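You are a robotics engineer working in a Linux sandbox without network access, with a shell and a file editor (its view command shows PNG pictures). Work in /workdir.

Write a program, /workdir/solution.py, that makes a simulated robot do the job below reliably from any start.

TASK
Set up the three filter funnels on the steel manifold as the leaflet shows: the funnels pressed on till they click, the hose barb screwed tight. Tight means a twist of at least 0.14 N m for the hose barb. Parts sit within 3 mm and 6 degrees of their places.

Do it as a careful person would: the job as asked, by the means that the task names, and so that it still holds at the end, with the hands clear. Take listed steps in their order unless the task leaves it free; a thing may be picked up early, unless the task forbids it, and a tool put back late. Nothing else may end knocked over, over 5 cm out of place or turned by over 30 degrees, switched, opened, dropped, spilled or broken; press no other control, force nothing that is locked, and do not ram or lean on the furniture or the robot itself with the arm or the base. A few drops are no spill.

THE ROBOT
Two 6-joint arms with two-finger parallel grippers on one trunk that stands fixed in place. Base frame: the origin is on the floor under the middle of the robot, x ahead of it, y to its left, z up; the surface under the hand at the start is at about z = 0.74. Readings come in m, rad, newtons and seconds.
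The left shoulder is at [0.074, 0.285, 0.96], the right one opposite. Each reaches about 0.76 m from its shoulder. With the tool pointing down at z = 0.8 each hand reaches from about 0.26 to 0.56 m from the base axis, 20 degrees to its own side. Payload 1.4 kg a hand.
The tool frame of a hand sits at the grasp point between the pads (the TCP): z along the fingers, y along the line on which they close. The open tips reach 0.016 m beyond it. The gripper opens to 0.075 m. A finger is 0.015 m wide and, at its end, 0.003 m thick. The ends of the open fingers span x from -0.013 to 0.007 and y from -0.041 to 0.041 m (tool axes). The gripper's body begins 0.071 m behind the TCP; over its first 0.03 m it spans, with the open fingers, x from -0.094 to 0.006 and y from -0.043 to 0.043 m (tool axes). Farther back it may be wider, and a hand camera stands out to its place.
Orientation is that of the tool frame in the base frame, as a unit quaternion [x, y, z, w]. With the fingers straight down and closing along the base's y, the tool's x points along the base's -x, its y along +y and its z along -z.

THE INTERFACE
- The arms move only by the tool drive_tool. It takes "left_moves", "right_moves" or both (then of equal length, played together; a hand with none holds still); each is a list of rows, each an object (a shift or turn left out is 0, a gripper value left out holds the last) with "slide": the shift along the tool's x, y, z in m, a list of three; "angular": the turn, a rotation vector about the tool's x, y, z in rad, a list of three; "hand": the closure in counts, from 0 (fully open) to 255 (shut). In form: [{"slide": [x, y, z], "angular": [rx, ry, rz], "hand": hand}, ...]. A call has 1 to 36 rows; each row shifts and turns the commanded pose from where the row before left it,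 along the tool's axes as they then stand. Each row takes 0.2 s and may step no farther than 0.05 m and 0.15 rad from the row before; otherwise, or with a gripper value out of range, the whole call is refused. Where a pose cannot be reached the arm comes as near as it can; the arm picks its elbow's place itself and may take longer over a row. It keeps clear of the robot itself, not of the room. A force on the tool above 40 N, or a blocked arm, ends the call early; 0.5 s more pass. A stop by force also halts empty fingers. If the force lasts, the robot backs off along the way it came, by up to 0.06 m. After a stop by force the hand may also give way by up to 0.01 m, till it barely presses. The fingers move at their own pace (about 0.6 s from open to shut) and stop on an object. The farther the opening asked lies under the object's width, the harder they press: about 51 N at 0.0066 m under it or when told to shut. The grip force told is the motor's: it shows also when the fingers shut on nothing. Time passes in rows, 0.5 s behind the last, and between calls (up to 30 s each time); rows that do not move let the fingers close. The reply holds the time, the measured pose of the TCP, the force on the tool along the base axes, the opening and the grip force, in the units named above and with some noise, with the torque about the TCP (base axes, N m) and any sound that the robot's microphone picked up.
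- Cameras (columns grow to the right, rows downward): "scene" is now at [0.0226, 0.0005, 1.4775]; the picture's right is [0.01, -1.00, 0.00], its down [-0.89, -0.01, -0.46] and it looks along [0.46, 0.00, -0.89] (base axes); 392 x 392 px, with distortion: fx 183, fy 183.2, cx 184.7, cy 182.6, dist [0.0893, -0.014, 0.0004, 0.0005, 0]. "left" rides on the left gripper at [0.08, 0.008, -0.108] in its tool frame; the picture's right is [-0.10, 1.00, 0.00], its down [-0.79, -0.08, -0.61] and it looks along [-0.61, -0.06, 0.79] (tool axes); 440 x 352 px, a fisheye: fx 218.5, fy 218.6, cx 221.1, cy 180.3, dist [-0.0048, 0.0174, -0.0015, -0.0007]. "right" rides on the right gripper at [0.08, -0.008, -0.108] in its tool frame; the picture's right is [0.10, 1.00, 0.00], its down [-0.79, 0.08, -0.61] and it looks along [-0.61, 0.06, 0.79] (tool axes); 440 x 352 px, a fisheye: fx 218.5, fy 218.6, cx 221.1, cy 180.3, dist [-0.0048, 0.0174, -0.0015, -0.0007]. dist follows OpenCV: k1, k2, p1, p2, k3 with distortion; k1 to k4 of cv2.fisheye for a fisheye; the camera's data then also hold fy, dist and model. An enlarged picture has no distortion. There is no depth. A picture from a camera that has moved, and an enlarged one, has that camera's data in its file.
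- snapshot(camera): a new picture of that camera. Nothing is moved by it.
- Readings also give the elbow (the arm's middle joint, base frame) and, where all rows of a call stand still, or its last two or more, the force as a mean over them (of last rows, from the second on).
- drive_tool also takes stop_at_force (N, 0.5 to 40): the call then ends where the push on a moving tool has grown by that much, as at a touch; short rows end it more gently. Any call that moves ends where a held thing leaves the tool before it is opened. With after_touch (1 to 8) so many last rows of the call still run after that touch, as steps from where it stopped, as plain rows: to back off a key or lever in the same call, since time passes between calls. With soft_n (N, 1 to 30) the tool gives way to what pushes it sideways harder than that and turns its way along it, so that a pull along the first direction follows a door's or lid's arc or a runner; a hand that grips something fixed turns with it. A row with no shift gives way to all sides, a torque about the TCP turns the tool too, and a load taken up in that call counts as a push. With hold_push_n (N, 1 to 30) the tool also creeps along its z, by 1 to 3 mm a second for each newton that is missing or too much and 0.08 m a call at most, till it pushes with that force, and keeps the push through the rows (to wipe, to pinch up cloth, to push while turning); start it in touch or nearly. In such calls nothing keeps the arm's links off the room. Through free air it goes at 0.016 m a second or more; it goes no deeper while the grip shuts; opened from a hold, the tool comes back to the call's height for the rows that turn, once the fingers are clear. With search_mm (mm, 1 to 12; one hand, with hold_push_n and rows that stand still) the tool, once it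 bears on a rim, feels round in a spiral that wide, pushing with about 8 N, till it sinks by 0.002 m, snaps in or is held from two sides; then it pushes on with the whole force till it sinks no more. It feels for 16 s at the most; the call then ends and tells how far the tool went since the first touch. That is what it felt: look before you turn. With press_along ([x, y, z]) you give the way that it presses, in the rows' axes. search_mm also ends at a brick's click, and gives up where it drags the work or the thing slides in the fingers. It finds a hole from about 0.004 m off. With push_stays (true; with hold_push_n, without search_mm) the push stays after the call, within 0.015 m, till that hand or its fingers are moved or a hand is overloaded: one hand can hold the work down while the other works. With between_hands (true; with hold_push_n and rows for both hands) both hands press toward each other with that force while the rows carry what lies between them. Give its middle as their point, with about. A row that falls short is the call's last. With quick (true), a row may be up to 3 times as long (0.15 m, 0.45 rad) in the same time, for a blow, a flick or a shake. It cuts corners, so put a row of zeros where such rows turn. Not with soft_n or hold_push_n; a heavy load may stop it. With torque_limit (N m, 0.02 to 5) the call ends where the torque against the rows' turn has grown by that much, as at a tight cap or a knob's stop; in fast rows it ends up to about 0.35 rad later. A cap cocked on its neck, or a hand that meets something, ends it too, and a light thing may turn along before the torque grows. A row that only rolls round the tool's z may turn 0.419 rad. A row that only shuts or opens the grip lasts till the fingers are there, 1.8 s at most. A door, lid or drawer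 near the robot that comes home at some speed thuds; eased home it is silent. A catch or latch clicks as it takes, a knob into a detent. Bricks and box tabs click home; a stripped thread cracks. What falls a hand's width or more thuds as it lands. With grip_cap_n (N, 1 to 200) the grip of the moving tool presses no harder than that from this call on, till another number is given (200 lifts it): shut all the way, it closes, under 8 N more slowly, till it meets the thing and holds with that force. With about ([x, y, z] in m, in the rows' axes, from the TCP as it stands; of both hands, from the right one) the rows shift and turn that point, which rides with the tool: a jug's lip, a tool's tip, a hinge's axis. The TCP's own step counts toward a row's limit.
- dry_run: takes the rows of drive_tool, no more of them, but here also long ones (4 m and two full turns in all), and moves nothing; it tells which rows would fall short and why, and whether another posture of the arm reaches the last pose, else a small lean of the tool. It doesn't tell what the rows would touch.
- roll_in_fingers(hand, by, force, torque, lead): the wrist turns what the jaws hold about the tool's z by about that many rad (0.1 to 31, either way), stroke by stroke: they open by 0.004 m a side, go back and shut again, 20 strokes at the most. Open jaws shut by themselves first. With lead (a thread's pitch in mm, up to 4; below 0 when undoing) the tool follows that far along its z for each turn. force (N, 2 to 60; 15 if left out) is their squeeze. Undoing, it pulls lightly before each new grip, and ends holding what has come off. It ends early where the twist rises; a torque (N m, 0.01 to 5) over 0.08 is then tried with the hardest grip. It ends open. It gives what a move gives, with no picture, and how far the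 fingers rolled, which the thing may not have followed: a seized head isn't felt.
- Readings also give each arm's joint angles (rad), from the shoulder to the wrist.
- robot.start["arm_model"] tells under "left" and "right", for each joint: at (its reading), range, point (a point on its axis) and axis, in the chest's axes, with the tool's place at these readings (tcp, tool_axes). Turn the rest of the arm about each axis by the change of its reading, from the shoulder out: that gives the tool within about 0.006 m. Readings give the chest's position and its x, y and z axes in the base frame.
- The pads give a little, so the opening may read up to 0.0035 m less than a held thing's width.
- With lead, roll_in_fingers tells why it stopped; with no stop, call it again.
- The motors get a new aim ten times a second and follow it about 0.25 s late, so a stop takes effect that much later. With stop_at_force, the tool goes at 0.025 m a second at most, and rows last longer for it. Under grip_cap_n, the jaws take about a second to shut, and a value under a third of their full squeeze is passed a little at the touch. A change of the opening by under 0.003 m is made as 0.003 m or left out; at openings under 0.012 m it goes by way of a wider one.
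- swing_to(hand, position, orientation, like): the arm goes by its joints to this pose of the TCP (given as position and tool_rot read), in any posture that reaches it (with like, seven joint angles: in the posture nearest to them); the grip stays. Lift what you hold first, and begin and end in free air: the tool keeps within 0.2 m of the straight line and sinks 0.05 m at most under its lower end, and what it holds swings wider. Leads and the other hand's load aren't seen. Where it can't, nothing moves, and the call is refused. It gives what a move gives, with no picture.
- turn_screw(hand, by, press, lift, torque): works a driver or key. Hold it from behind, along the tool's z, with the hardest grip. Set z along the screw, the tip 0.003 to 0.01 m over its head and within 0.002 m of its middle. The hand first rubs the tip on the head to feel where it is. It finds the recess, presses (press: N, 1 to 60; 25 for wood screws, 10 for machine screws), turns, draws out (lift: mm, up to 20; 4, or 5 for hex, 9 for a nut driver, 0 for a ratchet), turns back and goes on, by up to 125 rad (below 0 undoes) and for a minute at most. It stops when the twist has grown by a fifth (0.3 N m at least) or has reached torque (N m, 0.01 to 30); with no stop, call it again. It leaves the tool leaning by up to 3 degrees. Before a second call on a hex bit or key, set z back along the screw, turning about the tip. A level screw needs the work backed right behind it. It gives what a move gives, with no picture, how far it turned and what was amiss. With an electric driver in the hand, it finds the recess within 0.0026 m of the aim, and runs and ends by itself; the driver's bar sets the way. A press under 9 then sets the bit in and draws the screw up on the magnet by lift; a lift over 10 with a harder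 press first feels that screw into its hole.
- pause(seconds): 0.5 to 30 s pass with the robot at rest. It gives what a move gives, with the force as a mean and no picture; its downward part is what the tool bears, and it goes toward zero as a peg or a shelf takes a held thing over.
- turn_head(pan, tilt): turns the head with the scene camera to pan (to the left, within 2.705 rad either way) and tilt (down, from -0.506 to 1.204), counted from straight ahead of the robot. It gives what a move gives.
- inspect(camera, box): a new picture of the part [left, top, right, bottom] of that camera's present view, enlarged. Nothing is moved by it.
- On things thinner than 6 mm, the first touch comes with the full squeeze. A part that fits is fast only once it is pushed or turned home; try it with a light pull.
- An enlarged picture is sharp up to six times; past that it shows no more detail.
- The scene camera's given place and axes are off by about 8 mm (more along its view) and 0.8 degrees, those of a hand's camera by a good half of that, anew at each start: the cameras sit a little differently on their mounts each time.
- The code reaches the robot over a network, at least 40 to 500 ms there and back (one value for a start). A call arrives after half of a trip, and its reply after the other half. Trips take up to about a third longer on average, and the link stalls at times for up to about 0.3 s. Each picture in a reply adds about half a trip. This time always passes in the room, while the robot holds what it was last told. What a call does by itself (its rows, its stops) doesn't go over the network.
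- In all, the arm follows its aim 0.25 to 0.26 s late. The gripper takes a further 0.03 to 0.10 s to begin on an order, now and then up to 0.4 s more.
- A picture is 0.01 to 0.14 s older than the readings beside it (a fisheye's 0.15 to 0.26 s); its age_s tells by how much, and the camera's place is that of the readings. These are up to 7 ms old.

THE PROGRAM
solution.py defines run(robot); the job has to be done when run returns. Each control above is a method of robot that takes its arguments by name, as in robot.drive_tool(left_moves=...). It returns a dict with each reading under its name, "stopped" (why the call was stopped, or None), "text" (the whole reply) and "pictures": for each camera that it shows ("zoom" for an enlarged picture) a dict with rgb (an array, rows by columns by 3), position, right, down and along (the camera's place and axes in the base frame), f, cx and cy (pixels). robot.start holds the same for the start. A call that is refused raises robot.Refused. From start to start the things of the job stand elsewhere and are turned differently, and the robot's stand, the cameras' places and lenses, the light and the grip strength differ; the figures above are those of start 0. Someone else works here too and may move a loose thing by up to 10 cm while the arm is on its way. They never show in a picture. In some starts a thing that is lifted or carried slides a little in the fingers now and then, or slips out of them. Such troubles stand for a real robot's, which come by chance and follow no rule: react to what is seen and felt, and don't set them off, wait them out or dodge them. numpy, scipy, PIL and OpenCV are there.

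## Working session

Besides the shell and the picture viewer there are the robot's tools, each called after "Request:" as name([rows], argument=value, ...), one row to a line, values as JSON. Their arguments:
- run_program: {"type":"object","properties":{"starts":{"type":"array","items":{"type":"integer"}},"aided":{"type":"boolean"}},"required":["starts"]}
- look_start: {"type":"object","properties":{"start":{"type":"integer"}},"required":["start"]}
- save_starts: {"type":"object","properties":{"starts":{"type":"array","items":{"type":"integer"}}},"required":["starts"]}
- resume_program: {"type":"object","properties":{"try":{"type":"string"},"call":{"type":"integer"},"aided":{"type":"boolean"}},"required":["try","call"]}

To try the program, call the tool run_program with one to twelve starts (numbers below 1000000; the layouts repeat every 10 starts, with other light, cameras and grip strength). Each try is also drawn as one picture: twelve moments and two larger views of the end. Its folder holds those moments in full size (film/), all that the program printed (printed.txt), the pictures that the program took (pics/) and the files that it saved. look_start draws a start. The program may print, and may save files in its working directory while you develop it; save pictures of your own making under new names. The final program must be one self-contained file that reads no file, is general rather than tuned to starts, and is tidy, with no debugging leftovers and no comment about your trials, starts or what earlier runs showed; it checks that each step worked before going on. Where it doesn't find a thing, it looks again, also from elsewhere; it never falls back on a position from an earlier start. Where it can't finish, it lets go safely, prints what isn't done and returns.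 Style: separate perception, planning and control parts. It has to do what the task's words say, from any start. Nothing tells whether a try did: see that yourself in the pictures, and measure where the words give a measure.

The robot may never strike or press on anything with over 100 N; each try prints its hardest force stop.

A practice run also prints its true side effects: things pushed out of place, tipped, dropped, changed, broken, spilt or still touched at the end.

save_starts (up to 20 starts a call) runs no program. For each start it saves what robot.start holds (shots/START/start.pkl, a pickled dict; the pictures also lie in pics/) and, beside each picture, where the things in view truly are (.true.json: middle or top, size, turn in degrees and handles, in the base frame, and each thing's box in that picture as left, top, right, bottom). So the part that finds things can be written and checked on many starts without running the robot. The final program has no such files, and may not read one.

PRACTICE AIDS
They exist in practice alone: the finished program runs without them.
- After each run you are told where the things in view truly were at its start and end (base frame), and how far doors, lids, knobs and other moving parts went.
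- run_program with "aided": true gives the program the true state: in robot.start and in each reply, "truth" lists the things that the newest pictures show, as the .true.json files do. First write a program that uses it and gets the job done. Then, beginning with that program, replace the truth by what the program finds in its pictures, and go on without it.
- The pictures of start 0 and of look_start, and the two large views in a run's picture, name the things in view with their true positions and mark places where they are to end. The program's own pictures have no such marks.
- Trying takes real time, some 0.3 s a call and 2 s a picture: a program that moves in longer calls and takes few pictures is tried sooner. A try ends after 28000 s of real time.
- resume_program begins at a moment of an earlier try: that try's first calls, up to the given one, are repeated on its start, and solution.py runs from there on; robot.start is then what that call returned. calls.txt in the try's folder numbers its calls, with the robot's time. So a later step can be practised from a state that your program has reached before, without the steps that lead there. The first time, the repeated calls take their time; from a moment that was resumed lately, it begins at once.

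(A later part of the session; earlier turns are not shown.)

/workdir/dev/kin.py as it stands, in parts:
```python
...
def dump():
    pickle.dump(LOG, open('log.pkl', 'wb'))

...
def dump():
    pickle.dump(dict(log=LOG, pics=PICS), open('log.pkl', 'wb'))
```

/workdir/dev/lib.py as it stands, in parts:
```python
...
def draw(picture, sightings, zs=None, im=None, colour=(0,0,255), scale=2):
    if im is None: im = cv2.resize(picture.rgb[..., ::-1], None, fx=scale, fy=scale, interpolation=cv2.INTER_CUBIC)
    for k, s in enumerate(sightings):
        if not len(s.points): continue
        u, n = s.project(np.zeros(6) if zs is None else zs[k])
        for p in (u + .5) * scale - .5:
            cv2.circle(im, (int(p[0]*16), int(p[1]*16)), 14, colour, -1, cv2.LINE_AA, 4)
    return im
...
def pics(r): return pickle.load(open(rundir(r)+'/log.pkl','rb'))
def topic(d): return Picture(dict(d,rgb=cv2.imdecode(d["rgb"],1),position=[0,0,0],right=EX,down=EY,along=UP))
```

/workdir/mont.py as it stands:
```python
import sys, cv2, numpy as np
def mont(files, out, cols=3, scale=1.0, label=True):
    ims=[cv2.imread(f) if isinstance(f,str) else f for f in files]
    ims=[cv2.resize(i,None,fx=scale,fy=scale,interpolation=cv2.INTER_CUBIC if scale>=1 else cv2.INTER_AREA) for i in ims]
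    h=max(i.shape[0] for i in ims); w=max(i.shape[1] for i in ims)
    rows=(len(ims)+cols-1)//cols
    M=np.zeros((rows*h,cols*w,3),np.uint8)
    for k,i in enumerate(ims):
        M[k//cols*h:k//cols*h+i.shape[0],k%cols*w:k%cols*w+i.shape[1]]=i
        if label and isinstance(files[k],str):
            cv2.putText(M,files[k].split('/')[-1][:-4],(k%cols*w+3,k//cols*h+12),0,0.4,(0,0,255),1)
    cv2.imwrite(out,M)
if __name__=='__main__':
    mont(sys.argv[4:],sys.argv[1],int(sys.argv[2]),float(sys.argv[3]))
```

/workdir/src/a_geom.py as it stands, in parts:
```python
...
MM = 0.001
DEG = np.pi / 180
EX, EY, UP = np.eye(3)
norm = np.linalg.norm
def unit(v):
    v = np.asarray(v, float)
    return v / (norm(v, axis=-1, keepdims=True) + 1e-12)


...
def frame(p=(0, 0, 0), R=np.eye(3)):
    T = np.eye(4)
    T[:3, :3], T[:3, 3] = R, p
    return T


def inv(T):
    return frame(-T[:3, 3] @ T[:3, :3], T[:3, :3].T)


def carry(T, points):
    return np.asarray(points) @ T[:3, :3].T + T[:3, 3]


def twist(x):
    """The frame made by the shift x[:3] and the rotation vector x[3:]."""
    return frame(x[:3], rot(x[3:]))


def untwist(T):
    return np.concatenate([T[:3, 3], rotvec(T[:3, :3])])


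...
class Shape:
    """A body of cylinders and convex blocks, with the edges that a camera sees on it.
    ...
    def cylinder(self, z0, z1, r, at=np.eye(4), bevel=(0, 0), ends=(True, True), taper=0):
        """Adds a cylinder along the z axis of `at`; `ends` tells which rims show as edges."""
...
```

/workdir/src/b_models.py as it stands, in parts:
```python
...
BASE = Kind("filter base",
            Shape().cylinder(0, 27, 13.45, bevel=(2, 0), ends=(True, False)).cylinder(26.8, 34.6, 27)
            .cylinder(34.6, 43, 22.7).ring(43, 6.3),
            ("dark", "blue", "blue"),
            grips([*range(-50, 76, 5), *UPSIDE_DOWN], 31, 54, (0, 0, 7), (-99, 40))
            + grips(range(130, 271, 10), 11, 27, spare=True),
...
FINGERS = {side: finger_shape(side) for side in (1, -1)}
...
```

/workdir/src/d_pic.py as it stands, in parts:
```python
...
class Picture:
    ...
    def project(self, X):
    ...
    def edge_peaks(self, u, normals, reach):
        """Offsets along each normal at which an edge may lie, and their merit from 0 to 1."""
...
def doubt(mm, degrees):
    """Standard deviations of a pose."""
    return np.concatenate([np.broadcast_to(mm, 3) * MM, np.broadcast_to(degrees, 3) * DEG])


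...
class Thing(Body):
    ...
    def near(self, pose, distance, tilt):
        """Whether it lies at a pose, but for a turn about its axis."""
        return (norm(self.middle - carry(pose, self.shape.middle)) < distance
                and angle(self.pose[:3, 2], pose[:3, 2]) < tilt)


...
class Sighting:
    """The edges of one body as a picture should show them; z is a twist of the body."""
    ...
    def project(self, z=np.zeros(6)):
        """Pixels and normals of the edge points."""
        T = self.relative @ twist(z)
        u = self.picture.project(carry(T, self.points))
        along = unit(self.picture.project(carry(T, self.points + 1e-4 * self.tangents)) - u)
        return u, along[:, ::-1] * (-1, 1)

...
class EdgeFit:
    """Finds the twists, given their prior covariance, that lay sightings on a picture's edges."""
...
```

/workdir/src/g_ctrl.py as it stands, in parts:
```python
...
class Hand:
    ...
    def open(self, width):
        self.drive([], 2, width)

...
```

```bash
cd /workdir && cat src/d_pic.py; cat build.py; ls dev; cat dev/s.sh
```

```text
# ----------------------------------------------------------------------------
# Perception
# ----------------------------------------------------------------------------
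class Picture:
    """One picture with its lens; points are given in the camera's own frame."""

    COLOURS = ("blue", "amber", "white", "dark")

    def __init__(self, data):
        self.rgb = np.ascontiguousarray(data["rgb"])
        self.size = np.array(self.rgb.shape[1::-1])
        self.f = np.array([data["f"], data.get("fy", data["f"])])
        self.centre = np.array([data["cx"], data["cy"]])
        self.model, self.dist = data.get("model"), data.get("dist")
        axes = np.array([data["right"], data["down"], data["along"]]).T
        self.told = frame(data["position"], Rotation.from_matrix(axes).as_matrix())
        self._slopes, self._edge_maps, self._colour_maps, self.grain = None, {}, None, None

    def project(self, X):
        if self.model == "fisheye":
            r = np.hypot(X[..., 0], X[..., 1]) + 1e-12
            t = np.arctan2(r, X[..., 2])
            bend = np.polyval([*self.dist[3::-1], 1], np.minimum(t * t, 2.0))
            xy = X[..., :2] * (t * bend / r)[..., None]
        else:
            xy = X[..., :2] / np.maximum(X[..., 2:], 1e-4)
            if self.model:
                k1, k2, p1, p2, k3 = self.dist
                r2 = np.minimum((xy * xy).sum(-1, keepdims=True), 4.0)
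                lean = np.array([p2, p1])
                xy = xy * (np.polyval([k3, k2, k1, 1], r2) + 2 * (xy @ lean)[..., None]) + r2 * lean
        return xy * self.f + self.centre

    def shows(self, u, margin=3):
        inside = ((u > margin) & (u < self.size - 1 - margin)).all(-1)
        if self.model == "fisheye":
            inside &= norm((u - self.centre) / self.f, axis=-1) < 1.0
        return inside

    def colour_maps(self):
        """How well each pixel matches each of the COLOURS, from 0 to 1."""
        if self._colour_maps is None:
            r, g, b = cv2.split(cv2.GaussianBlur(self.rgb.astype(np.float32), (0, 0), 1) + 8)
            cold = (b - r) / (b + r)
            self._colour_maps = np.array([ramp(cold, 0.05, 0.28), ramp(-cold, 0.12, 0.25),
                                          ramp(-abs(cold + 0.03), -0.17, -0.1) * ramp(g, 70, 120),
                                          ramp(-g, -170, -110) * ramp(-cold, -0.3, -0.15)])
        return self._colour_maps

    def slopes(self):
        """Colour gradients (brightness and two colour differences) along columns and rows."""
        if self._slopes is None:
            mix = np.float32([[0.3, 0.45, 0.25], [0.7, -0.7, 0], [0.35, 0.35, -0.7]])
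            im = cv2.GaussianBlur(cv2.transform(self.rgb.astype(np.float32), mix), (0, 0), 0.7)
            self._slopes = [cv2.Sobel(im, -1, *d, scale=0.125) for d in ((1, 0), (0, 1))]
            power = (self._slopes[0] ** 2 + self._slopes[1] ** 2).sum(-1)[::3, ::3]
            self.grain = max(0.5, float(np.sqrt(np.percentile(power, 40))))
        return self._slopes

    def edge_peaks(self, u, normals, reach):
        """Offsets along each normal at which an edge may lie, and their merit from 0 to 1."""
        at = (u[:, None] + np.arange(-reach - 1, reach + 2)[:, None] * normals[:, None]).astype(np.float32)
        gx, gy = (cv2.remap(g, at, None, cv2.INTER_LINEAR) for g in self.slopes())
        nx, ny = normals[:, :1, None], normals[:, 1:, None]
        across, along = norm(gx * nx + gy * ny, axis=-1), norm(gy * nx - gx * ny, axis=-1)
        before, mid, after = across[:, :-2], across[:, 1:-1], across[:, 2:]
        peak = (mid > before) & (mid >= after)
        fine = peak * 0.5 * (after - before) / np.maximum(2 * mid - before - after, 1e-6)
        return np.arange(-reach, reach + 1) + fine, peak * self._merit(mid, along[:, 1:-1])

    def _merit(self, across, along):
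        clean = np.maximum(across - 1.5 * along - 0.7 * self.grain, 0)
        return clean / (clean + 1.5 * self.grain + 1)

    def edge_maps(self, shrink):
        """Edge merit for each of eight directions, at a reduced size."""
        if shrink not in self._edge_maps:
            gx, gy = self.slopes()
            xx, xy, yy = (np.einsum("ijk,ijk->ij", a, b) for a, b in ((gx, gx), (gx, gy), (gy, gy)))
            turns = [(float(np.cos(a)), float(np.sin(a))) for a in np.arange(8) * np.pi / 8]
            power = [np.sqrt(np.abs(xx * c * c + xy * 2 * c * s + yy * s * s)) for c, s in turns]
            maps = [self._merit(power[k], power[k - 4]) for k in range(8)]
            maps = [cv2.GaussianBlur(m, (0, 0), 0.8 * shrink)[::shrink, ::shrink] for m in maps]
            self._edge_maps[shrink] = np.minimum(np.array(maps) * (0.7 + 0.3 * shrink), 0.8)
        return self._edge_maps[shrink]


def direction_bins(normals):
    return np.round(np.arctan2(normals[:, 1], normals[:, 0]) * 8 / np.pi).astype(int) % 8


def slide_template(maps, layers, u, reach):
    """The sum of maps[layer] over the points u, for every shift of up to `reach` pixels."""
    total = np.zeros((2 * reach + 1, 2 * reach + 1), np.float32)
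    corner = np.round(u).astype(int) - reach
    start, stop = np.maximum(corner, 0), np.minimum(corner + len(total), maps.shape[:0:-1])
    table = np.column_stack([layers, start, stop, start - corner, stop - corner])[(stop > start).all(1)]
    for layer, x0, y0, x1, y1, a0, b0, a1, b1 in table.tolist():
        total[b0:b1, a0:a1] += maps[layer, y0:y1, x0:x1]
    return total


class Belief:
    """A Kalman filter over the poses of things and cameras and the errors of the arms."""

    def __init__(self):
        self.members, self.cov = [], np.zeros((0, 0))

    def enrol(self, member, sigma):
        span = slice(len(self.cov), len(self.cov) + len(sigma))
        self.members.append(member)
        self.cov = np.pad(self.cov, (0, len(sigma)))
        self.loosen(span, sigma)
        return span

    def loosen(self, span, sigma, keep=1.0, axes=None):
        """Keeps a share of what is known of these unknowns and adds new doubt along the axes."""
        self.cov[span] *= np.reshape(keep, (-1, 1))
        self.cov[:, span] *= keep
        doubt = np.diag(sigma) if axes is None else axes * sigma
        self.cov[span, span] += doubt @ doubt.T

    def update(self, B, spread, z, information):
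        """Takes in the best fit z of B @ error, whose prior covariance was `spread`."""
        gain = self.cov @ B.T
        step = gain @ np.linalg.solve(spread, z)
        self.cov = self.cov - gain @ information @ np.linalg.solve(np.eye(len(z)) + spread @ information, gain.T)
        self.cov = (self.cov + self.cov.T) / 2
        for member in self.members:
            member.correct(step[member.span])


def doubt(mm, degrees):
    """Standard deviations of a pose."""
    return np.concatenate([np.broadcast_to(mm, 3) * MM, np.broadcast_to(degrees, 3) * DEG])


class Body:
    """Something with an uncertain pose, which may ride on another body or on a tool."""

    def __init__(self, belief, local, sigma, parent=None, shape=None):
        self.belief, self.local, self.parent, self.shape = belief, local, parent, shape
        self.span = belief.enrol(self, sigma)

    @property
    def pose(self):
        return self.local if self.parent is None else self.parent.pose @ self.local

    @property
    def middle(self):
        return carry(self.pose, self.shape.middle)

    def correct(self, step):
        self.local = self.local @ twist(step)

    def screws(self):
        """Its twist in the base frame per unit of each unknown of the belief."""
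        J = np.zeros((6, len(self.belief.cov))) if self.parent is None else self.parent.screws()
        J[:, self.span] += adjoint(self.pose)
        return J

    def loosen(self, sigma, axes=None, keep=1.0):
        """Adds doubt along the axes of a frame: by default the base's, at the body's middle."""
        axes = frame(self.middle) if axes is None else axes
        self.belief.loosen(self.span, sigma, keep, adjoint(inv(self.pose) @ axes))

    def put(self, pose, sigma, parent=None, axes=None):
        self.parent, self.local = parent, pose if parent is None else inv(parent.pose) @ pose
        self.loosen(sigma, axes, keep=0.0)


class Thing(Body):
    """The board, the manifold or a part of the kit: lost, fixed, loose, held or seated."""

    def __init__(self, belief, shape, kind=None):
        super().__init__(belief, np.eye(4), doubt(1, 1), shape=shape)
        self.kind, self.state, self.seen, self.fetches = kind, "lost", False, 0

    def near(self, pose, distance, tilt):
        """Whether it lies at a pose, but for a turn about its axis."""
        return (norm(self.middle - carry(pose, self.shape.middle)) < distance
                and angle(self.pose[:3, 2], pose[:3, 2]) < tilt)


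class Tool:
    """Where a gripper truly is: its reading, corrected by what the cameras taught about the arm."""

    PLAY = np.array([0.1, 0.04, 0.05, 0.1, 0.15, 0.2]) * DEG
    BACKLASH = np.array([0.13, 0, 0, 0, 0.05, 0.1]) * DEG
    USUAL = np.array([0, 0.5, 1.2, 1.1, 0, 0])

    def __init__(self, belief, arm, told, width):
        self.belief, self.arm, self.width = belief, arm, width
        self.q, self.base, self.slack = arm.joints(told), np.eye(4), np.zeros(6)
        self.weights = np.concatenate([np.zeros(18), np.array([0.8, 0.5, 0.9, 0.15]) * DEG])
        offsets, gains, sags = [0.5, 1.5, 1.5, 3, 1.5, 2.5], [0.15, 0.3, 0.3, 0.3, 0.3, 0.15], [0.8, 0.3, 0.3, 0.12]
        self.span = belief.enrol(self, np.concatenate([self.PLAY, np.array(offsets + gains + sags) * DEG,
                                                       doubt((12, 6, 8), (0.3, 0.7, 0.5))]))
        self._refresh()
        B = (adjoint(inv(self.pose)) @ self.screws())[:3]
        belief.update(B, B @ belief.cov @ B.T, np.zeros(3), np.eye(3) / (7 * MM) ** 2)

    def _terms(self, q):
        """Joint errors per unit of each weight: play, offsets, gains and sag under gravity."""
        terms = np.zeros(q.shape + (22,))
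        j, pitch = np.arange(6), q[..., 1:4].sum(-1)
        hand_out, hand_aside = np.sin(pitch) * (0.4 + 0.6 * np.cos(q[..., 4])), np.cos(pitch) * np.sin(q[..., 4])
        terms[..., j, j] = terms[..., j, j + 6] = 1
        terms[..., j, j + 12] = q - self.USUAL
        terms[..., 2, 18] = np.sin(q[..., 1] + q[..., 2]) - 0.9
        terms[..., 2, 19] = terms[..., 3, 20] = hand_out
        terms[..., 4, 20], terms[..., 4, 21] = 0.6 * hand_aside, np.tanh(hand_aside / 0.06)
        return terms

    def poses(self, q):
        """True poses at joint readings q."""
        return self.base @ self.arm.pose(q + self._terms(q) @ self.weights + self.slack)

    def joints(self, poses):
        """Joint readings at which the tool truly has these poses."""
        q = true = self.arm.joints(inv(self.base) @ poses)
        for _ in range(2):
            q = true - self._terms(q) @ self.weights - self.slack
        return q

    def lean(self, q, force, point):
        """How far the aim has to lie beyond readings q for the tool to press straight down at a point."""
        screws = adjoint(self.base) @ self.arm.screws(q + self._terms(q) @ self.weights)
        return -force * np.concatenate([UP, np.cross(point, UP)]) @ screws / Arm.STIFFNESS

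    def _refresh(self):
        self.pose = self.poses(self.q)

    def follow(self, q):
        """The joints have moved on to q, so the play in them has settled anew."""
        keep = np.exp(-np.abs(q - self.q) / 0.05)
        self.belief.loosen(slice(self.span.start, self.span.start + 6), self.PLAY * np.sqrt(1 - keep ** 2), keep)
        self.weights[:6] *= keep
        self.slack = np.clip(self.slack - 0.5 * (q - self.q), -self.BACKLASH, self.BACKLASH)
        self.q = q
        self._refresh()

    def correct(self, step):
        self.weights = self.weights + step[:22]
        self.arm.set_limits(self.weights[6:12])
        self.base = self.base @ frame(self.arm.base) @ twist(step[22:]) @ frame(-self.arm.base)
        self._refresh()

    def screws(self):
        J, terms = np.zeros((6, len(self.belief.cov))), self._terms(self.q)
        joints = adjoint(self.base) @ self.arm.screws(self.q + terms @ self.weights)
        J[:, self.span] = np.hstack([joints @ terms, adjoint(self.base @ frame(self.arm.base))])
        return J

    @property
    def shape(self):
        return finger_outline(self.width)

    def solids(self, whole=True):
        """Shapes and poses of the fingers and, if asked, of the whole hand and arm."""
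        fingers = [(shape, self.pose @ frame(side * self.width / 2 * EY)) for side, shape in FINGERS.items()]
        points = self.arm.knuckles(self.q)
        limbs = [(LIMB, axis_frame(a, b - a)) for a, b in zip(points[:2], points[1:])]
        return fingers + ([(PALM, self.pose)] + limbs if whole else [])


class Sighting:
    """The edges of one body as a picture should show them; z is a twist of the body."""

    def __init__(self, picture, camera, shape, pose, screens=(), spacing=5):
        self.picture, self.shape, self.relative = picture, shape, inv(camera) @ pose
        eye = camera[:3, 3]
        step = spacing * max(0.1, norm(carry(pose, shape.middle) - eye)) / picture.f[0]
        points, tangents = shape.edges(carry(inv(pose), eye), step)
        ahead = carry(self.relative, points)
        seen = picture.shows(picture.project(ahead)) & (ahead[:, 2] > 0.03)
        seen[seen] = unscreened(eye, carry(pose, points[seen]), screens if seen.any() else [])
        self.points, self.tangents, self.share = points[seen], tangents[seen], seen.mean()

    def outline(self):
        """Which of the edge points have the background on one side."""
        eye = inv(self.relative)[:3, 3]
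        aside = 0.4 * MM * unit(np.cross(self.points - eye, self.tangents))
        return ~np.all([self.shape.hides(eye, 2 * (self.points + d) - eye, 0) for d in (aside, -aside)], 0)

    def project(self, z=np.zeros(6)):
        """Pixels and normals of the edge points."""
        T = self.relative @ twist(z)
        u = self.picture.project(carry(T, self.points))
        along = unit(self.picture.project(carry(T, self.points + 1e-4 * self.tangents)) - u)
        return u, along[:, ::-1] * (-1, 1)

    def flow(self, z=np.zeros(6)):
        """How the pixels move with z."""
        T = self.relative @ twist(z)
        X = carry(T, self.points)
        g = (self.picture.project(X[:, None] + 1e-6 * T[:3, :3].T) - self.picture.project(X)[:, None]) / 1e-6
        g = g.transpose(0, 2, 1)
        return np.concatenate([g, np.cross(self.points[:, None], g)], -1)


class EdgeFit:
    """Finds the twists, given their prior covariance, that lay sightings on a picture's edges."""

    WEIGHT = 0.15   # neighbouring edge points err together, so each counts for less than one

    def __init__(self, sightings, spread):
        self.sightings, self.spread, self.picture = sightings, spread, sightings[0].picture
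        self.prior = np.linalg.inv(spread)
        fits = [self._refine(z) for z in self._starts()]
        _, self.z, self.information, merits = max(fits, key=lambda fit: fit[0])
        found, outline = ramp(merits, 0.03, 0.25), np.concatenate([s.outline() for s in sightings])
        # An inner edge between faces of one colour may not show, so missing it counts for little.
        self.quality = found.sum() / (found.sum() + (1 - found) @ np.where(outline, 1, 0.3) + 1)
        self.surprise = self.z @ self.prior @ self.z

    def _linearise(self, z):
        twists = z.reshape(-1, 6)
        u, normals = (np.vstack(a) for a in zip(*[s.project(t) for s, t in zip(self.sightings, twists)]))
        flow, row = np.zeros((len(u), 2, len(z))), 0
        for k, (s, t) in enumerate(zip(self.sightings, twists)):
            flow[row:row + len(s.points), :, 6 * k:6 * k + 6] = s.flow(t)
            row += len(s.points)
        return u, normals, flow

    def _starts(self):
        """Rough fits: samples of the prior, each slid over the picture to where it fits best."""
        zero = np.zeros(len(self.spread))
        u, normals, flow = self._linearise(zero)
        drift = flow.mean(0)
        shifts = drift @ self.spread @ drift.T + 1e-6 * np.eye(2)
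        gain = self.spread @ drift.T @ np.linalg.inv(shifts)
        samples = np.random.default_rng(0).standard_normal((400, len(zero))) @ np.linalg.cholesky(self.spread).T
        samples = np.vstack([zero, 1.2 * (samples - samples @ drift.T @ gain.T)])
        few = slice(None, None, 1 + len(u) // 160)
        bends = samples @ np.einsum("nij,ni->nj", flow[few], normals[few]).T
        reach = min(3.5 * np.sqrt(np.linalg.eigvalsh(shifts)[1]) + 1, 150)
        shrink = 1 if reach < 15 else 2 if reach < 50 else 3
        grid = np.arange(-int(reach / shrink), int(reach / shrink) + 1) * shrink
        grid = np.stack(np.meshgrid(grid, grid), -1)
        unlikely = np.einsum("abi,ij,abj->ab", grid, np.linalg.inv(shifts + np.eye(2)), grid)
        found, apart = [], np.full(len(samples), np.inf)
        while len(found) < 60 and apart.max() > 1.2 * shrink:
            k = np.argmax(apart > max(1.2 * shrink, np.median(apart))) if found else 0
            apart = np.minimum(apart, np.sqrt(np.mean((bends - bends[k]) ** 2, 1)))
            fit = slide_template(self.picture.edge_maps(shrink), direction_bins(normals[few]),
                                 (u + flow @ samples[k])[few] / shrink, len(grid) // 2)
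            fit = fit / len(u[few]) - 0.004 * (unlikely + min(samples[k] @ self.prior @ samples[k], 6))
            best = np.unravel_index(fit.argmax(), fit.shape)
            found.append((fit[best], samples[k] + gain @ grid[best]))
        return [z for _, z in sorted(found, key=lambda f: -f[0])[:3]] + [zero]

    def _refine(self, z):
        for reach, widths in ((7, (3, 2.5, 2)), (5, (2, 1.5, 1.2)), (3, (1, 0.8, 0.8))):
            u, normals, flow = self._linearise(z)
            A, rows, z0 = np.einsum("nij,ni->nj", flow, normals), np.arange(len(u)), z
            offsets, merits = self.picture.edge_peaks(u, normals, reach)
            for width in np.repeat(widths, 2):
                near = merits * np.exp(-0.5 * ((offsets - (A @ (z - z0))[:, None]) / width) ** 2)
                chosen = near.argmax(1)
                weighted = A.T * (near[rows, chosen] * self.WEIGHT / min(width, 1.5) ** 2)
                information = weighted @ A
                z = np.linalg.solve(information + self.prior, weighted @ (offsets[rows, chosen] + A @ z0))
        merits = near[rows, chosen]
        return np.sqrt(merits).sum() - z @ self.prior @ z, z, information, merits
import glob, sys
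text = "".join(open(f).read() for f in sorted(glob.glob('/workdir/src/*.py')))
for f in sys.argv[1:]: text += "\n\n" + open('/workdir/dev/%s.py' % f).read()
open('/workdir/solution.py', 'w').write(text)
compile(text, 'solution.py', 'exec')
S.json
barb.py
base.py
e1.py
e2.py
e3.py
e4.py
e5.py
e6.py
e7.py
e8.py
e8pre.py
ed.py
ins.py
kin.py
lib.py
log.py
low.py
m1.py
m10.py
m11.py
m12.py
m2.py
m3.py
m4.py
m5.py
m6.py
m7.py
m8.py
m9.py
mc.py
mc2.py
mc3.py
mess.py
old_geom.py
p1.py
p1a.py
p1b.py
p2.py
p3.py
perch.py
rubs.py
s.sh
t1.py
t10.py
t2.py
t3.py
t4.py
t5.py
t6.py
t7.py
t8.py
t9.py
v1.py
#!/bin/bash
# short digest of runs: dev/s.sh 020
for d in runs/$1*; do echo "== $d"; grep -oE "^MESS.*|^PICK.* t [0-9.]+|^PUT[^t]*tilt [0-9]+|Trying again.*|Going on.*|Not done.*|SITS False.*|The three.*|Traceback.*|HEARD [a-z]+" $d/printed.txt | sed -E 's/PICK (filter|funnel|hose) /\n/; s/ pitch//; s/\[[^]]*\]//; s/Trying again/!!/; s/HEARD //; s/the (right|left) arm stopped short: //; s/(right|left) hand out of reach, approached as far as the arm can: row [0-9, ]+/OOR/; s/\(1 is at the shoulder\).*//; s/; the commanded.*//' | tr '\n' ' ' | sed -E 's/  +/ | /g' | cut -c1-${2:-2500}; echo; done
```

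```bash
cd /workdir && cat dev/base.py dev/log.py dev/lib.py; ls runs | tail -20
```

```text
exec(open('/workdir/dev/lib.py').read())
data=[]
for r in ['032_start117','031_start107','031_start105','031_start106','032_start110']:
    P=pics(r); n=0
    for i,p in enumerate(P):
        h=[T for n_,s,T in p['things'] if n_=='filter base' and s=='held']
        if h and not p['model'] and p['name']!='scene' and not (r.endswith('117') and 32<=i<=37):
            e=carry(inv(h[0]),p['cam'][:3,3])
            if e[2]<0.085:
                T,wd=p['tools'][p['name']]
                data.append((topic(p),p['cam'],h[0],[(s,T@frame(k*wd/2*EY)) for k,s in FINGERS.items()],r[-3:]+':%d'%i,e))
print(len(data))
def mk(zb=3,r0=11.3,zt=21.5,rs=13.45,rn=7.2,z0=0):
    return Shape().cylinder(zb,zt,rs).cylinder(z0,zb,r0,ends=(True,False)).cylinder(zt,26.8,rn,ends=(False,False)).cylinder(26.8,34.6,27).cylinder(34.6,43,22.7).ring(43,6.3)
def ev(sh,ims=None):
    out=[]
    for pic,cam,T,scr,tag,e in data:
        s=Sighting(pic,cam,sh,T,scr); f=EdgeFit([s],np.diag(doubt(2,2.5)**2)); out.append([f.quality,f.z[:2]@unit(e[:2])*1e3,f.z[2]*1e3])
        if ims is not None: ims.append(draw(pic,[s],[f.z]))
    return np.mean(out,0)*[100,1,1]
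print('old',ev(BASE.shape))
kw=dict(zb=3,r0=11.3,zt=21.5,rs=13.45,rn=7.2,z0=0)
for k,st in (('zt',.3),('rn',.2),('r0',.3),('zb',.4),('z0',.2),('rs',.1)):
    r=[(ev(mk(**{**kw,k:kw[k]+d*st}))[0],kw[k]+d*st) for d in (-2,-1,0,1,2)]
    kw[k]=max(r)[1]; print(k,np.array(r).T[0],kw[k],flush=True)
ims=[]; print(ev(mk(**kw),ims)); cv2.imwrite('tmp/a.png',np.hstack([cv2.resize(i,(800,800))[250:] for i in (ims[0],ims[2])]))
import pickle, functools
np.set_printoptions(suppress=True, precision=1, linewidth=200, floatmode='fixed')
PICS=[]; JOB=[]
def nm(w,t): return t.kind.name if getattr(t,'kind',0) else 'manifold' if t is w.manifold else 'board' if t is w.board else 'tool'
def state(w,name):
    return dict(cam=w.cameras[name].pose,things=[(nm(w,t),t.state,t.pose) for t in w.things()],tools={k:(t.pose,t.width) for k,t in w.tools.items()})
def wrapm(cls,name,before=None,after=None):
    f=getattr(cls,name)
    def g(*a,**k):
        if before: before(*a,**k)
        r=f(*a,**k)
        if after: after(r,*a,**k)
        return r
    setattr(cls,name,g)
def _shot(pic,s,name,*a,**k):
    PICS.append(dict(tag=name,name=name,rgb=cv2.imencode('.png',pic.rgb)[1],f=pic.f[0],fy=pic.f[1],cx=pic.centre[0],cy=pic.centre[1],model=pic.model,dist=pic.dist,**state(s.world,name))); pic.n=len(PICS)-1
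    print('\n   pic',pic.n,name,end=' ')
wrapm(Eyes,'shoot',after=_shot)
def _fit(f,w,name,pic,bodies):
    if f:
        f.tag=(name,pic,bodies)
        if bodies[0].__dict__.get('state')!='lost':
            if pic.model=='fisheye' and len(bodies)==1:
                if f.quality<.62 and f.share>.6: print('| REVIEW',nm(w,bodies[0])[-4:],'q%.2f sh%.2f'%(f.quality,f.share),end=' ')
                return
            print('|',nm(w,bodies[0])[-4:] if len(bodies)==1 else 'all','q%.2f s%.0f'%(f.quality,f.surprise),end=' ')
            if len(bodies)==1 and getattr(bodies[0],'kind',0): print('t%.2f'%w.tint(name,pic,bodies[0],bodies[0].pose@twist(f.z)),end=' ')
            if len(bodies)==1 and (norm(f.z[:3])>.001 or norm(f.z[3:5])>DEG): print(f.z[:3]*1e3,f.z[3:5]/DEG,end=' ')
wrapm(World,'fit',after=_fit)
def _acc(r,w,f): PICS[f.tag[1].n].update(state(w,f.tag[0])); w.last=f
wrapm(World,'accept',after=_acc)
def _conf(r,w,name,pic,part,*a,**k):
    if r: PICS[pic.n].update(state(w,name))
    if r or name!='scene': print('\n      confirm',pic.n,part.kind.name,r,*(['q%.2f s%.0f t%.2f'%(w.last.quality,w.last.surprise,w.tint(name,pic,part,part.pose)),part.middle*1e3,'tilt %.0f'%(angle(part.pose[:3,2],UP)/DEG)] if r else []),end=' ')
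wrapm(World,'confirm',after=_conf)
def report(tag):
    def f(r,h,*a,**k):
        r=h.reply; w=JOB[0].world; s=''
        if h.part:
            p=h.part; seat=min((w.seat(p.kind,y) for y in p.kind.places),key=lambda T:norm((T-p.pose)[:3,3]))
            if norm((seat-p.pose)[:2,3])<.03: s='off %s tilt %s'%((p.pose-seat)[:3,3]*1e3,p.pose[:2,2]/DEG)
        if tag=='settle': s+=' err %s'%((h.tool.pose-a[0])[:3,3]*1e3)
        else: s+=' %s'%(a[0] if np.isscalar(a[0]) else '')
        print('\n   ',tag,s,'F',np.array(r.get(h.side+'_mean force',r[h.side+'_ft_force'])),'w%.1f'%(h.tool.width*1e3),np.round((h.aim-h.tool.q)*1e3).astype(int),end=' ')
    return f
for n in ('settle','press','shut','rub'): wrapm(Hand,n,after=report(n))
def _drv(r,h,*a,**k):
    if 'heard' in h.reply: print('HEARD',h.reply['heard'],end=' ')
wrapm(Hand,'drive',after=_drv)
wrapm(Job,'__init__',after=lambda r,s,robot:JOB.append(s))
wrapm(Skills,'pick',before=lambda s,h,part,grip:print('\nPICK',part.kind.name,h.side,'pitch %.0f'%(grip.pitch/DEG)+'S'*grip.spare+' from%.0f'%(angle(part.pose[:3,2],UP)/DEG),part.middle*1e3,'t',max(x.reply['time'] for x in s.hands.values()),end=' '))
wrapm(Skills,'put_down',before=lambda s,h,T:print('\nPUT',T[:3,3]*1e3,'tilt %.0f'%(angle(T[:3,2],UP)/DEG),end=' '))
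wrapm(Skills,'insert',before=lambda s,h,y:print('\nINSERT',y,end=' '))
wrapm(World,'sits',after=lambda r,w,p,y:print('\n    SITS',r,(p.middle-carry(w.seat(p.kind,y),p.shape.middle))*1e3,p.pose[:2,2]/DEG,end=' '))
wrapm(Hand,'torque',after=lambda r,h:print('M %.2f'%r,end=' '))
class Cap(Exception): pass
_drive=Hand.drive
def _drive2(h,aims,*a,**k):
    a0=h.aim
    try: return _drive(h,aims,*a,**k)
    except Stuck:
        print('\n  STOP',np.round(1e3*np.vstack([a0,*aims,h.tool.q])[[0,1,-2,-1]]).astype(int).tolist(),len(aims),a,k,h.reply[h.side+'_ft_force'],h.reply.get('heard','')); raise
Hand.drive=_drive2
MISS=[]
def _miss(s,kind):
    if any(p.kind is kind for p in s.world.lost()): MISS.append(1)
    else: MISS.clear()
    if len(MISS)>2 and s.fumbles>1: raise Cap()
wrapm(Job,'search',before=_miss)
def _cap(r,h,*a,**k):
    if h.reply['time']>CAP[0]: raise Cap()
CAP=[2000]
wrapm(Hand,'drive',after=_cap)
wrapm(Eyes,'watch',after=lambda r,s,side,p,y=None:y is None or print('h %.1f'%((p.pose-s.world.seat(p.kind,y))[2,3]*1e3),end=' '))
import io
SNAPS=[]
def snap(tag):
    job=JOB[0]; names={id(v):('g',k) for k,v in globals().items() if isinstance(v,(Kind,Shape)) or isinstance(v,type) and v.__module__==Job.__module__}
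    for k in ('BASE','SUPPORT','FUNNEL','LID','BARB'):
        names[id(globals()[k].shape)]=('g',k+'.shape')
        for i,g in enumerate(globals()[k].grips): names[id(g)]=('g',k+'.grips[%d]'%i)
    names[id(job.eyes.robot)]=('g','None'); names[id(job.troubles)]=('g','None')
    for h in job.hands.values(): names[id(h.reply)]=('g','None')
    for l in job.world.lenses.values(): names[id(l.rgb)]=('g','None')
    if hasattr(job.world,'last'): names[id(job.world.last)]=('g','None')
    class Pk(pickle.Pickler):
        def persistent_id(s,o): return names.get(id(o))
    b=io.BytesIO(); Pk(b).dump(job); SNAPS.append((tag,len(PICS),b.getvalue())); print(' <snap %d>'%(len(SNAPS)-1),end=' ')
wrapm(Job,'recover',before=lambda s:snap('recover'))
wrapm(Job,'step',before=lambda s:snap('step'))
def logged(f):
    def g(robot):
        try: f(robot)
        except Cap: print('Not done: dev time cap')
        finally: pickle.dump(PICS,open('log.pkl','wb')); pickle.dump(SNAPS,open('snaps.pkl','wb')); print('\n'+' '*1900+'.')
    return g

run=logged(run)
import glob, pickle, sys, time
sys.path.insert(0,'/workdir')
from mont import mont
for f in sorted(glob.glob('/workdir/src/*.py')):
    exec(compile(open(f).read(), f, 'exec'))
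np.set_printoptions(suppress=True, precision=2, linewidth=200)
def draw(picture, sightings, zs=None, im=None, colour=(0,0,255), scale=2):
    if im is None: im = cv2.resize(picture.rgb[..., ::-1], None, fx=scale, fy=scale, interpolation=cv2.INTER_CUBIC)
    for k, s in enumerate(sightings):
        if not len(s.points): continue
        u, n = s.project(np.zeros(6) if zs is None else zs[k])
        for p in (u + .5) * scale - .5:
            cv2.circle(im, (int(p[0]*16), int(p[1]*16)), 14, colour, -1, cv2.LINE_AA, 4)
    return im
def overlay(w, name, picture, scale=2, extra=()):
    return draw(picture, [w.sight(name, picture, t) for t in w.things() + list(extra)], scale=scale)
def DEBUG(*a): pass
def surveyed(n):
    d=pickle.load(open(f'/workdir/runs/007_start{n}/log.pkl','rb')); st=d['log'][0]
    w=World(st); P=[Picture(p) for p in d['pics']]
    for side,sg in SIDES.items():
        w.tools[side].follow(w.tools[side].arm.joints(frame([0.16,0.56*sg,0.97])@spin(2,69*sg*DEG)@spin(1,np.pi)))
    w.find_fixtures('scene',P[6])
    spots=[carry(w.board.pose,[x,y,0]) for x in (-0.11,0.1) for y in (-0.45,-0.23,-0.01,0.21,0.43)]
    for p in P[7:]:
        f=w.fit('scene',p,[w.manifold,w.board])
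        if f: w.accept(f)
    w.find_parts('scene',list(zip(P[7:],spots)),0.125)
    return w

import io
def rundir(r): return glob.glob('/workdir/runs/%s*'%r)[0]
def snaps(r): return pickle.load(open(rundir(r)+'/snaps.pkl','rb'))
def unsnap(s):
    class U(pickle.Unpickler):
        def persistent_load(s,p): return eval(p[1])
    return U(io.BytesIO(s[2])).load()
def pics(r): return pickle.load(open(rundir(r)+'/log.pkl','rb'))
def topic(d): return Picture(dict(d,rgb=cv2.imdecode(d["rgb"],1),position=[0,0,0],right=EX,down=EY,along=UP))
029_start28
029_start29
030_start30
030_start31
030_start32
030_start36
031_start100
031_start101
031_start102
031_start103
031_start104
031_start105
031_start106
031_start107
031_start108
031_start109
032_start110
032_start113
032_start115
032_start117
```

```bash
cd /workdir && cat > dev/base2.py <<'EOF'
exec(open('/workdir/dev/lib.py').read())
data=[]
for r in ['032_start117','031_start107','031_start105','031_start106','032_start110','032_start115']:
    P=pics(r); n=0
    for i,p in enumerate(P):
        h=[T for n_,s,T in p['things'] if n_=='filter base' and s=='held']
        if h and not p['model'] and p['name']!='scene' and not (r.endswith('117') and 32<=i<=37):
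            e=carry(inv(h[0]),p['cam'][:3,3])
            if e[2]<0.085:
                T,wd=p['tools'][p['name']]
                data.append((topic(p),p['cam'],h[0],[(s,T@frame(k*wd/2*EY)) for k,s in FINGERS.items()],r[-3:]+':%d'%i,e))
print([(d[4],(d[5]*1e3).round()) for d in data])
pickle.dump([(d[0].rgb,d[0].f,d[0].centre,d[1],d[2],d[4]) for d in data],open('tmp/basedata.pkl','wb'))
cv2.imwrite('tmp/a.png',np.hstack([cv2.resize(d[0].rgb[...,::-1],(800,800),interpolation=cv2.INTER_CUBIC) for d in (data[0],data[2])]))
EOF
OMP_NUM_THREADS=1 python3 dev/base2.py
```

```text
[('117:29', array([-135.,   -9.,   23.])), ('117:30', array([-135.,   -9.,   23.])), ('117:31', array([-131.,   -8.,    5.])), ('117:41', array([-136.,   -9.,   45.])), ('117:42', array([-137.,   -8.,   43.])), ('117:63', array([-135.,  -22.,   58.])), ('117:64', array([-137.,    0.,   58.])), ('107:22', array([-126.,    9.,   61.])), ('107:23', array([-126.,    9.,   61.])), ('107:28', array([-146.,   -5.,   50.])), ('107:29', array([-149.,   -6.,   51.])), ('107:34', array([-145.,   -6.,   57.])), ('107:35', array([-145.,   -6.,   57.])), ('107:36', array([-148.,   10.,   58.])), ('105:37', array([-139.,   -9.,   60.])), ('105:38', array([-141.,  -10.,   60.])), ('105:43', array([-135.,  -10.,   78.])), ('105:44', array([-135.,  -10.,   78.])), ('106:22', array([-138.,  -10.,   60.])), ('106:23', array([-138.,   15.,   61.])), ('110:62', array([-145.,   -9.,   58.])), ('110:63', array([-146.,   -9.,   59.])), ('110:64', array([-146.,   -9.,   59.])), ('110:65', array([-146.,   -9.,   59.])), ('110:67', array([-148.,   -7.,   60.])), ('110:68', array([-148.,   -3.,   60.])), ('115:66', array([-136.,   -4.,   42.])), ('115:67', array([-134.,   -4.,   43.])), ('115:68', array([-134.,   -4.,   43.])),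 ('115:69', array([-132.,   -4.,   55.])), ('115:71', array([-134.,   -7.,   56.])), ('115:72', array([-134.,   -7.,   53.])), ('115:73', array([-132.,   -7.,   54.]))]
```

View /workdir/tmp/a.png

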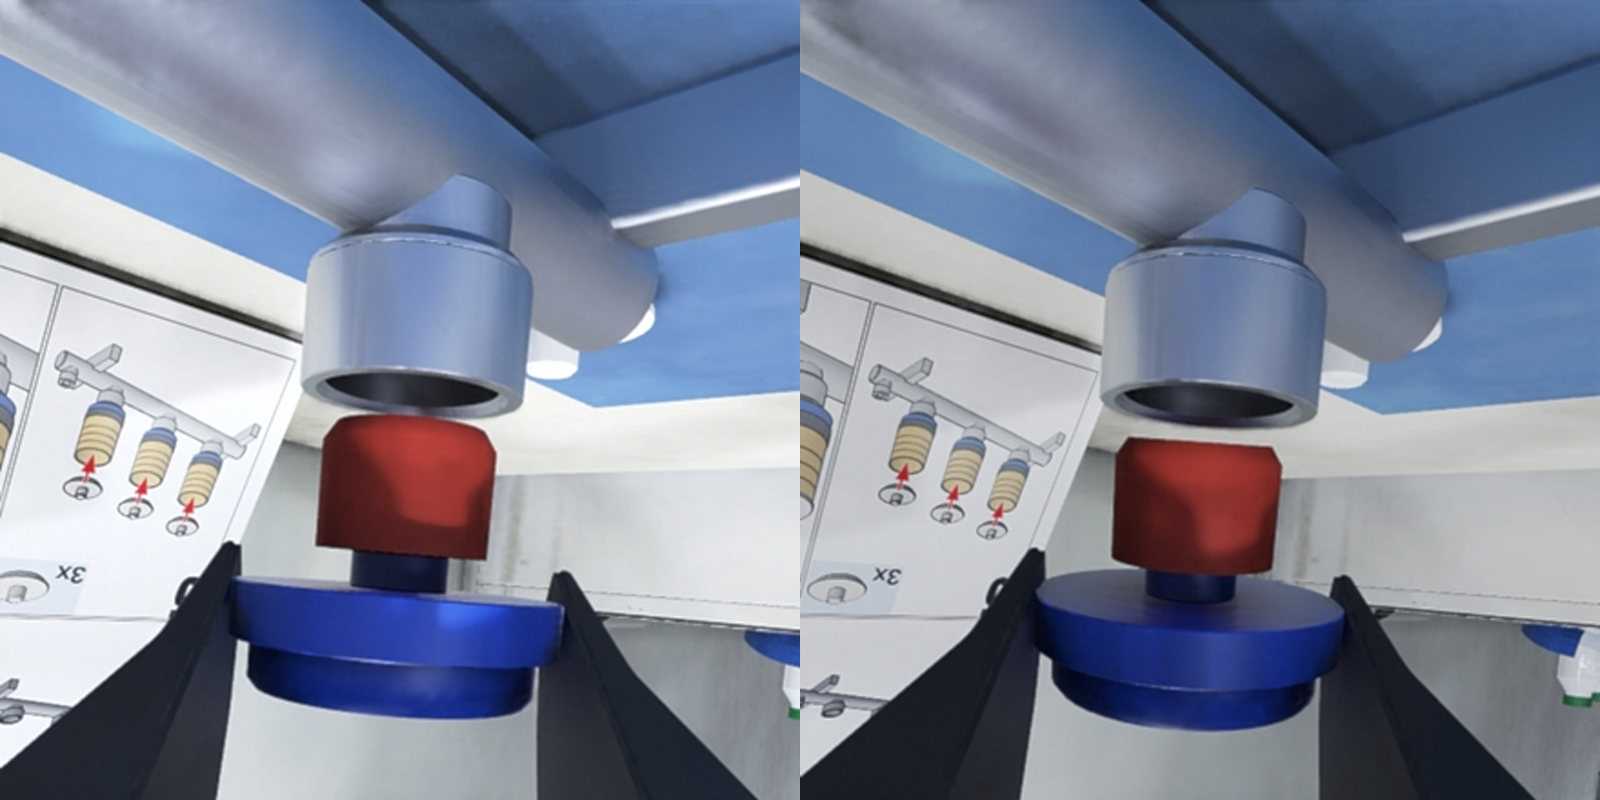

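```bash
cd /workdir && python3 - <<'EOF'
import json,glob
f=glob.glob('shots/0/**/*scene*.true.json',recursive=True)[0]
d=json.load(open(f)); print(str(d)[:1500])
EOF
cat > dev/base3.py <<'EOF'
exec(open('/workdir/dev/base2.py').read().split('print(')[0])
from scipy.optimize import least_squares
names=['r0','zb','rs','zt','rn','zd0','zd1','rd','ru','top']
def mk(r0,zb,rs,zt,rn,zd0,zd1,rd,ru,top):
    return Shape().cylinder(zb,zt,rs).cylinder(0,zb,r0,ends=(True,False)).cylinder(zt,zd0,rn,ends=(False,False)).cylinder(zd0,zd1,rd).cylinder(zd1,top,ru)
# hand-picked outline points of the first picture (800 px scale)
pic,cam,T,scr,tag,e=data[0]
sc=pic.size/800
pts={'foot':[(334,418),(360,415),(400,416),(440,421),(470,428),(486,434)],
 'st':[(322,436),(319,490),(316,543),(496,453),(492,505),(487,558)],
 'stop':[(330,547),(400,552),(470,559)],
 'neck':[(352,556),(350,580),(448,564),(445,587)],
 'd0':[(260,581),(330,588),(400,594),(480,600),(540,604)],
 'ds':[(233,590),(229,628),(563,615),(557,655)],
 'd1':[(245,642),(300,651),(400,661),(500,667),(545,665)],
 'us':[(250,655),(248,675),(533,675),(531,695)],
 'top':[(265,693),(300,703),(350,711),(400,715),(450,717),(500,714),(520,709)],
 'bev':[(322,435),(496,452)]}
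def res(x):
    r0,zb,rs,zt,rn,zd0,zd1,ru,top=x[6:]; rd=27
    R=inv(cam)@T@twist(x[:6]*[MM,MM,MM,DEG,DEG,DEG]); eye=inv(R)[:3,3]*1e3
    a=np.linspace(-np.pi,np.pi,2000); a0=np.arctan2(eye[1],eye[0])
    def ring(z,r): return np.column_stack([r*np.cos(a0+a/2),r*np.sin(a0+a/2),0*a+z])
    def side(r,z0=-10,z1=60): return np.vstack([np.column_stack([0*a+r*np.cos(a0+s*np.arccos(r/np.hypot(*eye[:2]))),0*a+r*np.sin(a0+s*np.arccos(r/np.hypot(*eye[:2]))),np.linspace(z0,z1,len(a))]) for s in (1,-1)])
    c=dict(foot=ring(0,r0),st=side(rs),stop=ring(zt,rs),neck=side(rn),d0=ring(zd0,rd),ds=side(rd),d1=ring(zd1,rd),us=side(ru),top=ring(top,ru),bev=side(rs,zb,zb))
    out=[x[5]]
    for k,P in pts.items():
        u=(pic.project(carry(R,c[k]*MM))+.5)/sc-.5
        out+=[norm(u-p,axis=1).min() for p in P]
    u=(pic.project(carry(R,side(r0,0,0)*MM))+.5)/sc-.5
    out+=[norm(u-p,axis=1).min() for p in (pts['foot'][0],pts['foot'][-1])]
    return out
r=least_squares(res,np.r_[np.zeros(6),11.3,3,13.45,21.5,7.2,26.8,34.6,22.7,43],diff_step=None,x_scale=1,jac='3-point')
print(r.x,np.abs(r.fun).mean())
EOF
OMP_NUM_THREADS=1 python3 dev/base3.py
```

```text
{'time_s': 0.0, 'things': [{'name': 'filter base', 'centre': [0.492, -0.213, 0.769], 'size': [0.054, 0.054, 0.043], 'yaw': -90.0, 'tilt': 0, 'foot_top_z': [0.748, 0.791], 'box': [226, 160, 239, 171]}, {'name': 'filter support', 'centre': [0.253, 0.174, 0.75], 'size': [0.04, 0.04, 0.019], 'yaw': -9.0, 'tilt': 0, 'foot_top_z': [0.74, 0.759], 'box': [136, 212, 147, 223]}, {'name': 'funnel lid', 'centre': [0.541, 0.265, 0.76], 'size': [0.057, 0.057, 0.025], 'yaw': 136.0, 'tilt': 0, 'foot_top_z': [0.748, 0.773], 'box': [124, 155, 137, 164]}, {'name': 'filter base', 'centre': [0.368, -0.216, 0.769], 'size': [0.054, 0.054, 0.043], 'yaw': 66.0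, 'tilt': 0, 'foot_top_z': [0.748, 0.791], 'box': [230, 184, 243, 196]}, {'name': 'filter support', 'centre': [0.325, -0.066, 0.757], 'size': [0.04, 0.04, 0.019], 'yaw': -177.0, 'tilt': 0, 'foot_top_z': [0.748, 0.767], 'box': [196, 196, 205, 206]}, {'name': 'funnel lid', 'centre': [0.285, 0.355, 0.76], 'size': [0.057, 0.057, 0.025], 'yaw': 65.0, 'tilt': 0, 'foot_top_z': [0.748, 0.773], 'box': [90, 203, 105, 217]}, {'name': 'filter base', 'centre': [0.264, -0.25, 0.769], 'size': [0.054, 0.054, 0.043], 'yaw': 64.0, 'tilt': 0, 'foot_top_z': [0.748, 0.791], 'box': [241, 208, 256, 222]}, {'name': 'filter support', 'centre': [0.37, 0.18, 0.757], 'size': [0.04, 0.04, 0.019], 'yaw': 91.0, 'tilt': 0, 'foot_top_z': [0.748, 0.767], 'box': [139, 186, 149, 195]}, {'name': 'funnel lid', 'centre': [0.381, 0.274, 0.76], 'size': [0.057, 0.057, 0.025], 'yaw': 131
[ 4.83  0.23  0.81 -0.27  0.7  -0.   12.32  2.55 14.1  20.    7.91 25.58 34.76 23.47 42.62] 0.7856272464948822
```

```bash
cd /workdir && cat > dev/base4.py <<'EOF'
exec(open('/workdir/dev/lib.py').read())
data=[]
for r in ['032_start117','031_start107','031_start105','031_start106','032_start110','032_start115','031_start101','031_start102']:
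    P=pics(r); n=0
    for i,p in enumerate(P):
        h=[T for n_,s,T in p['things'] if n_=='filter base' and s=='held']
        if h and not p['model'] and p['name']!='scene' and not (r.endswith('117') and 32<=i<=37):
            e=carry(inv(h[0]),p['cam'][:3,3])
            T,wd=p['tools'][p['name']]
            data.append([topic(p),p['cam'],h[0],[(s,T@frame(k*wd/2*EY)) for k,s in FINGERS.items()],r[-3:]+':%d'%i,e,h[0]])
print(len(data),sorted(int(d[5][2]*1e3) for d in data))
def mk(zb=2.5,r0=12.2,zt=20,rs=14,rn=8,zd0=26,zd1=35,ru=23.5,b=0.8,top=43,rh=6.3,rd=27):
    return Shape().cylinder(zb,zt,rs).cylinder(0,zb,r0,ends=(True,False)).cylinder(zt,zd0,rn,ends=(False,False)).cylinder(zd0,zd1,rd).cylinder(zd1,top,ru,bevel=(0,b)).ring(top,rh)
def ev(sh,ims=None,move=False,sig=(1,1.5)):
    out=[]
    for d in data:
        pic,cam,T,scr,tag,e,T0=d
        s=Sighting(pic,cam,sh,T,scr); f=EdgeFit([s],np.diag(doubt(*sig)**2)); z=untwist(inv(T0)@T@twist(f.z))
        u,n=s.project(f.z); off,mer=pic.edge_peaks(u,n,3); near=(mer*np.exp(-.5*(off/.8)**2)).max(1)
        out.append([f.quality*100,near.mean()*100,z[:2]@unit(e[:2])*1e3,z[2]*1e3,e[2]])
        if move: d[2]=T@twist(f.z)
        if ims is not None: ims.append(draw(pic,[s],[f.z]))
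    out=np.array(out); return np.r_[out[out[:,4]<.085,:4].mean(0),out[out[:,4]>=.085,:4].mean(0)]
print('old',ev(BASE.shape))
for _ in range(3): print('new',ev(mk(),move=True,sig=(6,4)))
kw=dict(zb=2.5,r0=12.2,zt=20,rs=14,rn=8,zd0=26,zd1=35,ru=23.5,b=0.8,top=43,rh=6.3,rd=27)
for k,st in (('b',.3),('ru',.15),('zd0',.25),('zd1',.25),('rs',.15),('r0',.3),('zt',.3)):
    r=[(ev(mk(**{**kw,k:kw[k]+d*st})),kw[k]+d*st) for d in (-2,-1,0,1,2)]
    kw[k]=max(r,key=lambda x:x[0][1]+x[0][5])[1]; print(k,np.array([x[0][[1,5]] for x in r]).T.ravel(),kw[k],flush=True)
ims=[]; print(ev(mk(**kw),ims)); cv2.imwrite('tmp/a.png',np.hstack([cv2.resize(i,(700,700))[200:] for i in (ims[0],ims[-1])]))
EOF
OMP_NUM_THREADS=1 timeout 560 python3 dev/base4.py
```

```text
58 [4, 22, 22, 42, 43, 43, 43, 45, 50, 50, 53, 53, 55, 55, 57, 57, 57, 57, 58, 58, 58, 59, 59, 59, 60, 60, 60, 60, 61, 61, 61, 77, 78, 86, 86, 87, 87, 87, 89, 90, 90, 90, 92, 92, 104, 104, 106, 106, 108, 108, 114, 114, 126, 127, 128, 129, 171, 171]
old [69.38 41.34  0.05 -0.03 84.   44.24  0.    0.01]
new [77.1  49.08 -2.79 -0.08 88.49 49.9  -1.05 -0.32]
new [77.07 48.96 -2.84 -0.08 88.38 49.8  -1.06 -0.32]
new [77.08 48.95 -2.84 -0.08 88.35 49.78 -1.06 -0.32]
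b [52.69 49.66 48.96 49.64 49.24 44.33 45.62 49.78 50.45 45.75] 1.1
ru [47.1  48.64 49.64 49.74 48.73 44.98 47.44 50.45 52.28 51.14] 23.65
zd0 [44.38 47.52 49.74 47.97 44.58 48.71 51.48 52.28 50.06 47.84] 26.0
zd1 [46.13 47.72 49.74 48.19 45.34 50.77 50.37 52.28 51.64 48.46] 35.0
rs [47.11 49.01 49.74 48.71 46.84 50.74 52.   52.28 51.3  49.86] 14.0
r0 [48.27 49.22 49.74 49.45 48.58 50.45 51.61 52.28 51.37 49.62] 12.2
zt [47.08 48.7  49.74 47.63 46.7  52.31 52.29 52.28 52.29 52.3 ] 20.0
[76.03 49.74 -2.92 -0.09 86.64 52.28 -1.05 -0.25]
```

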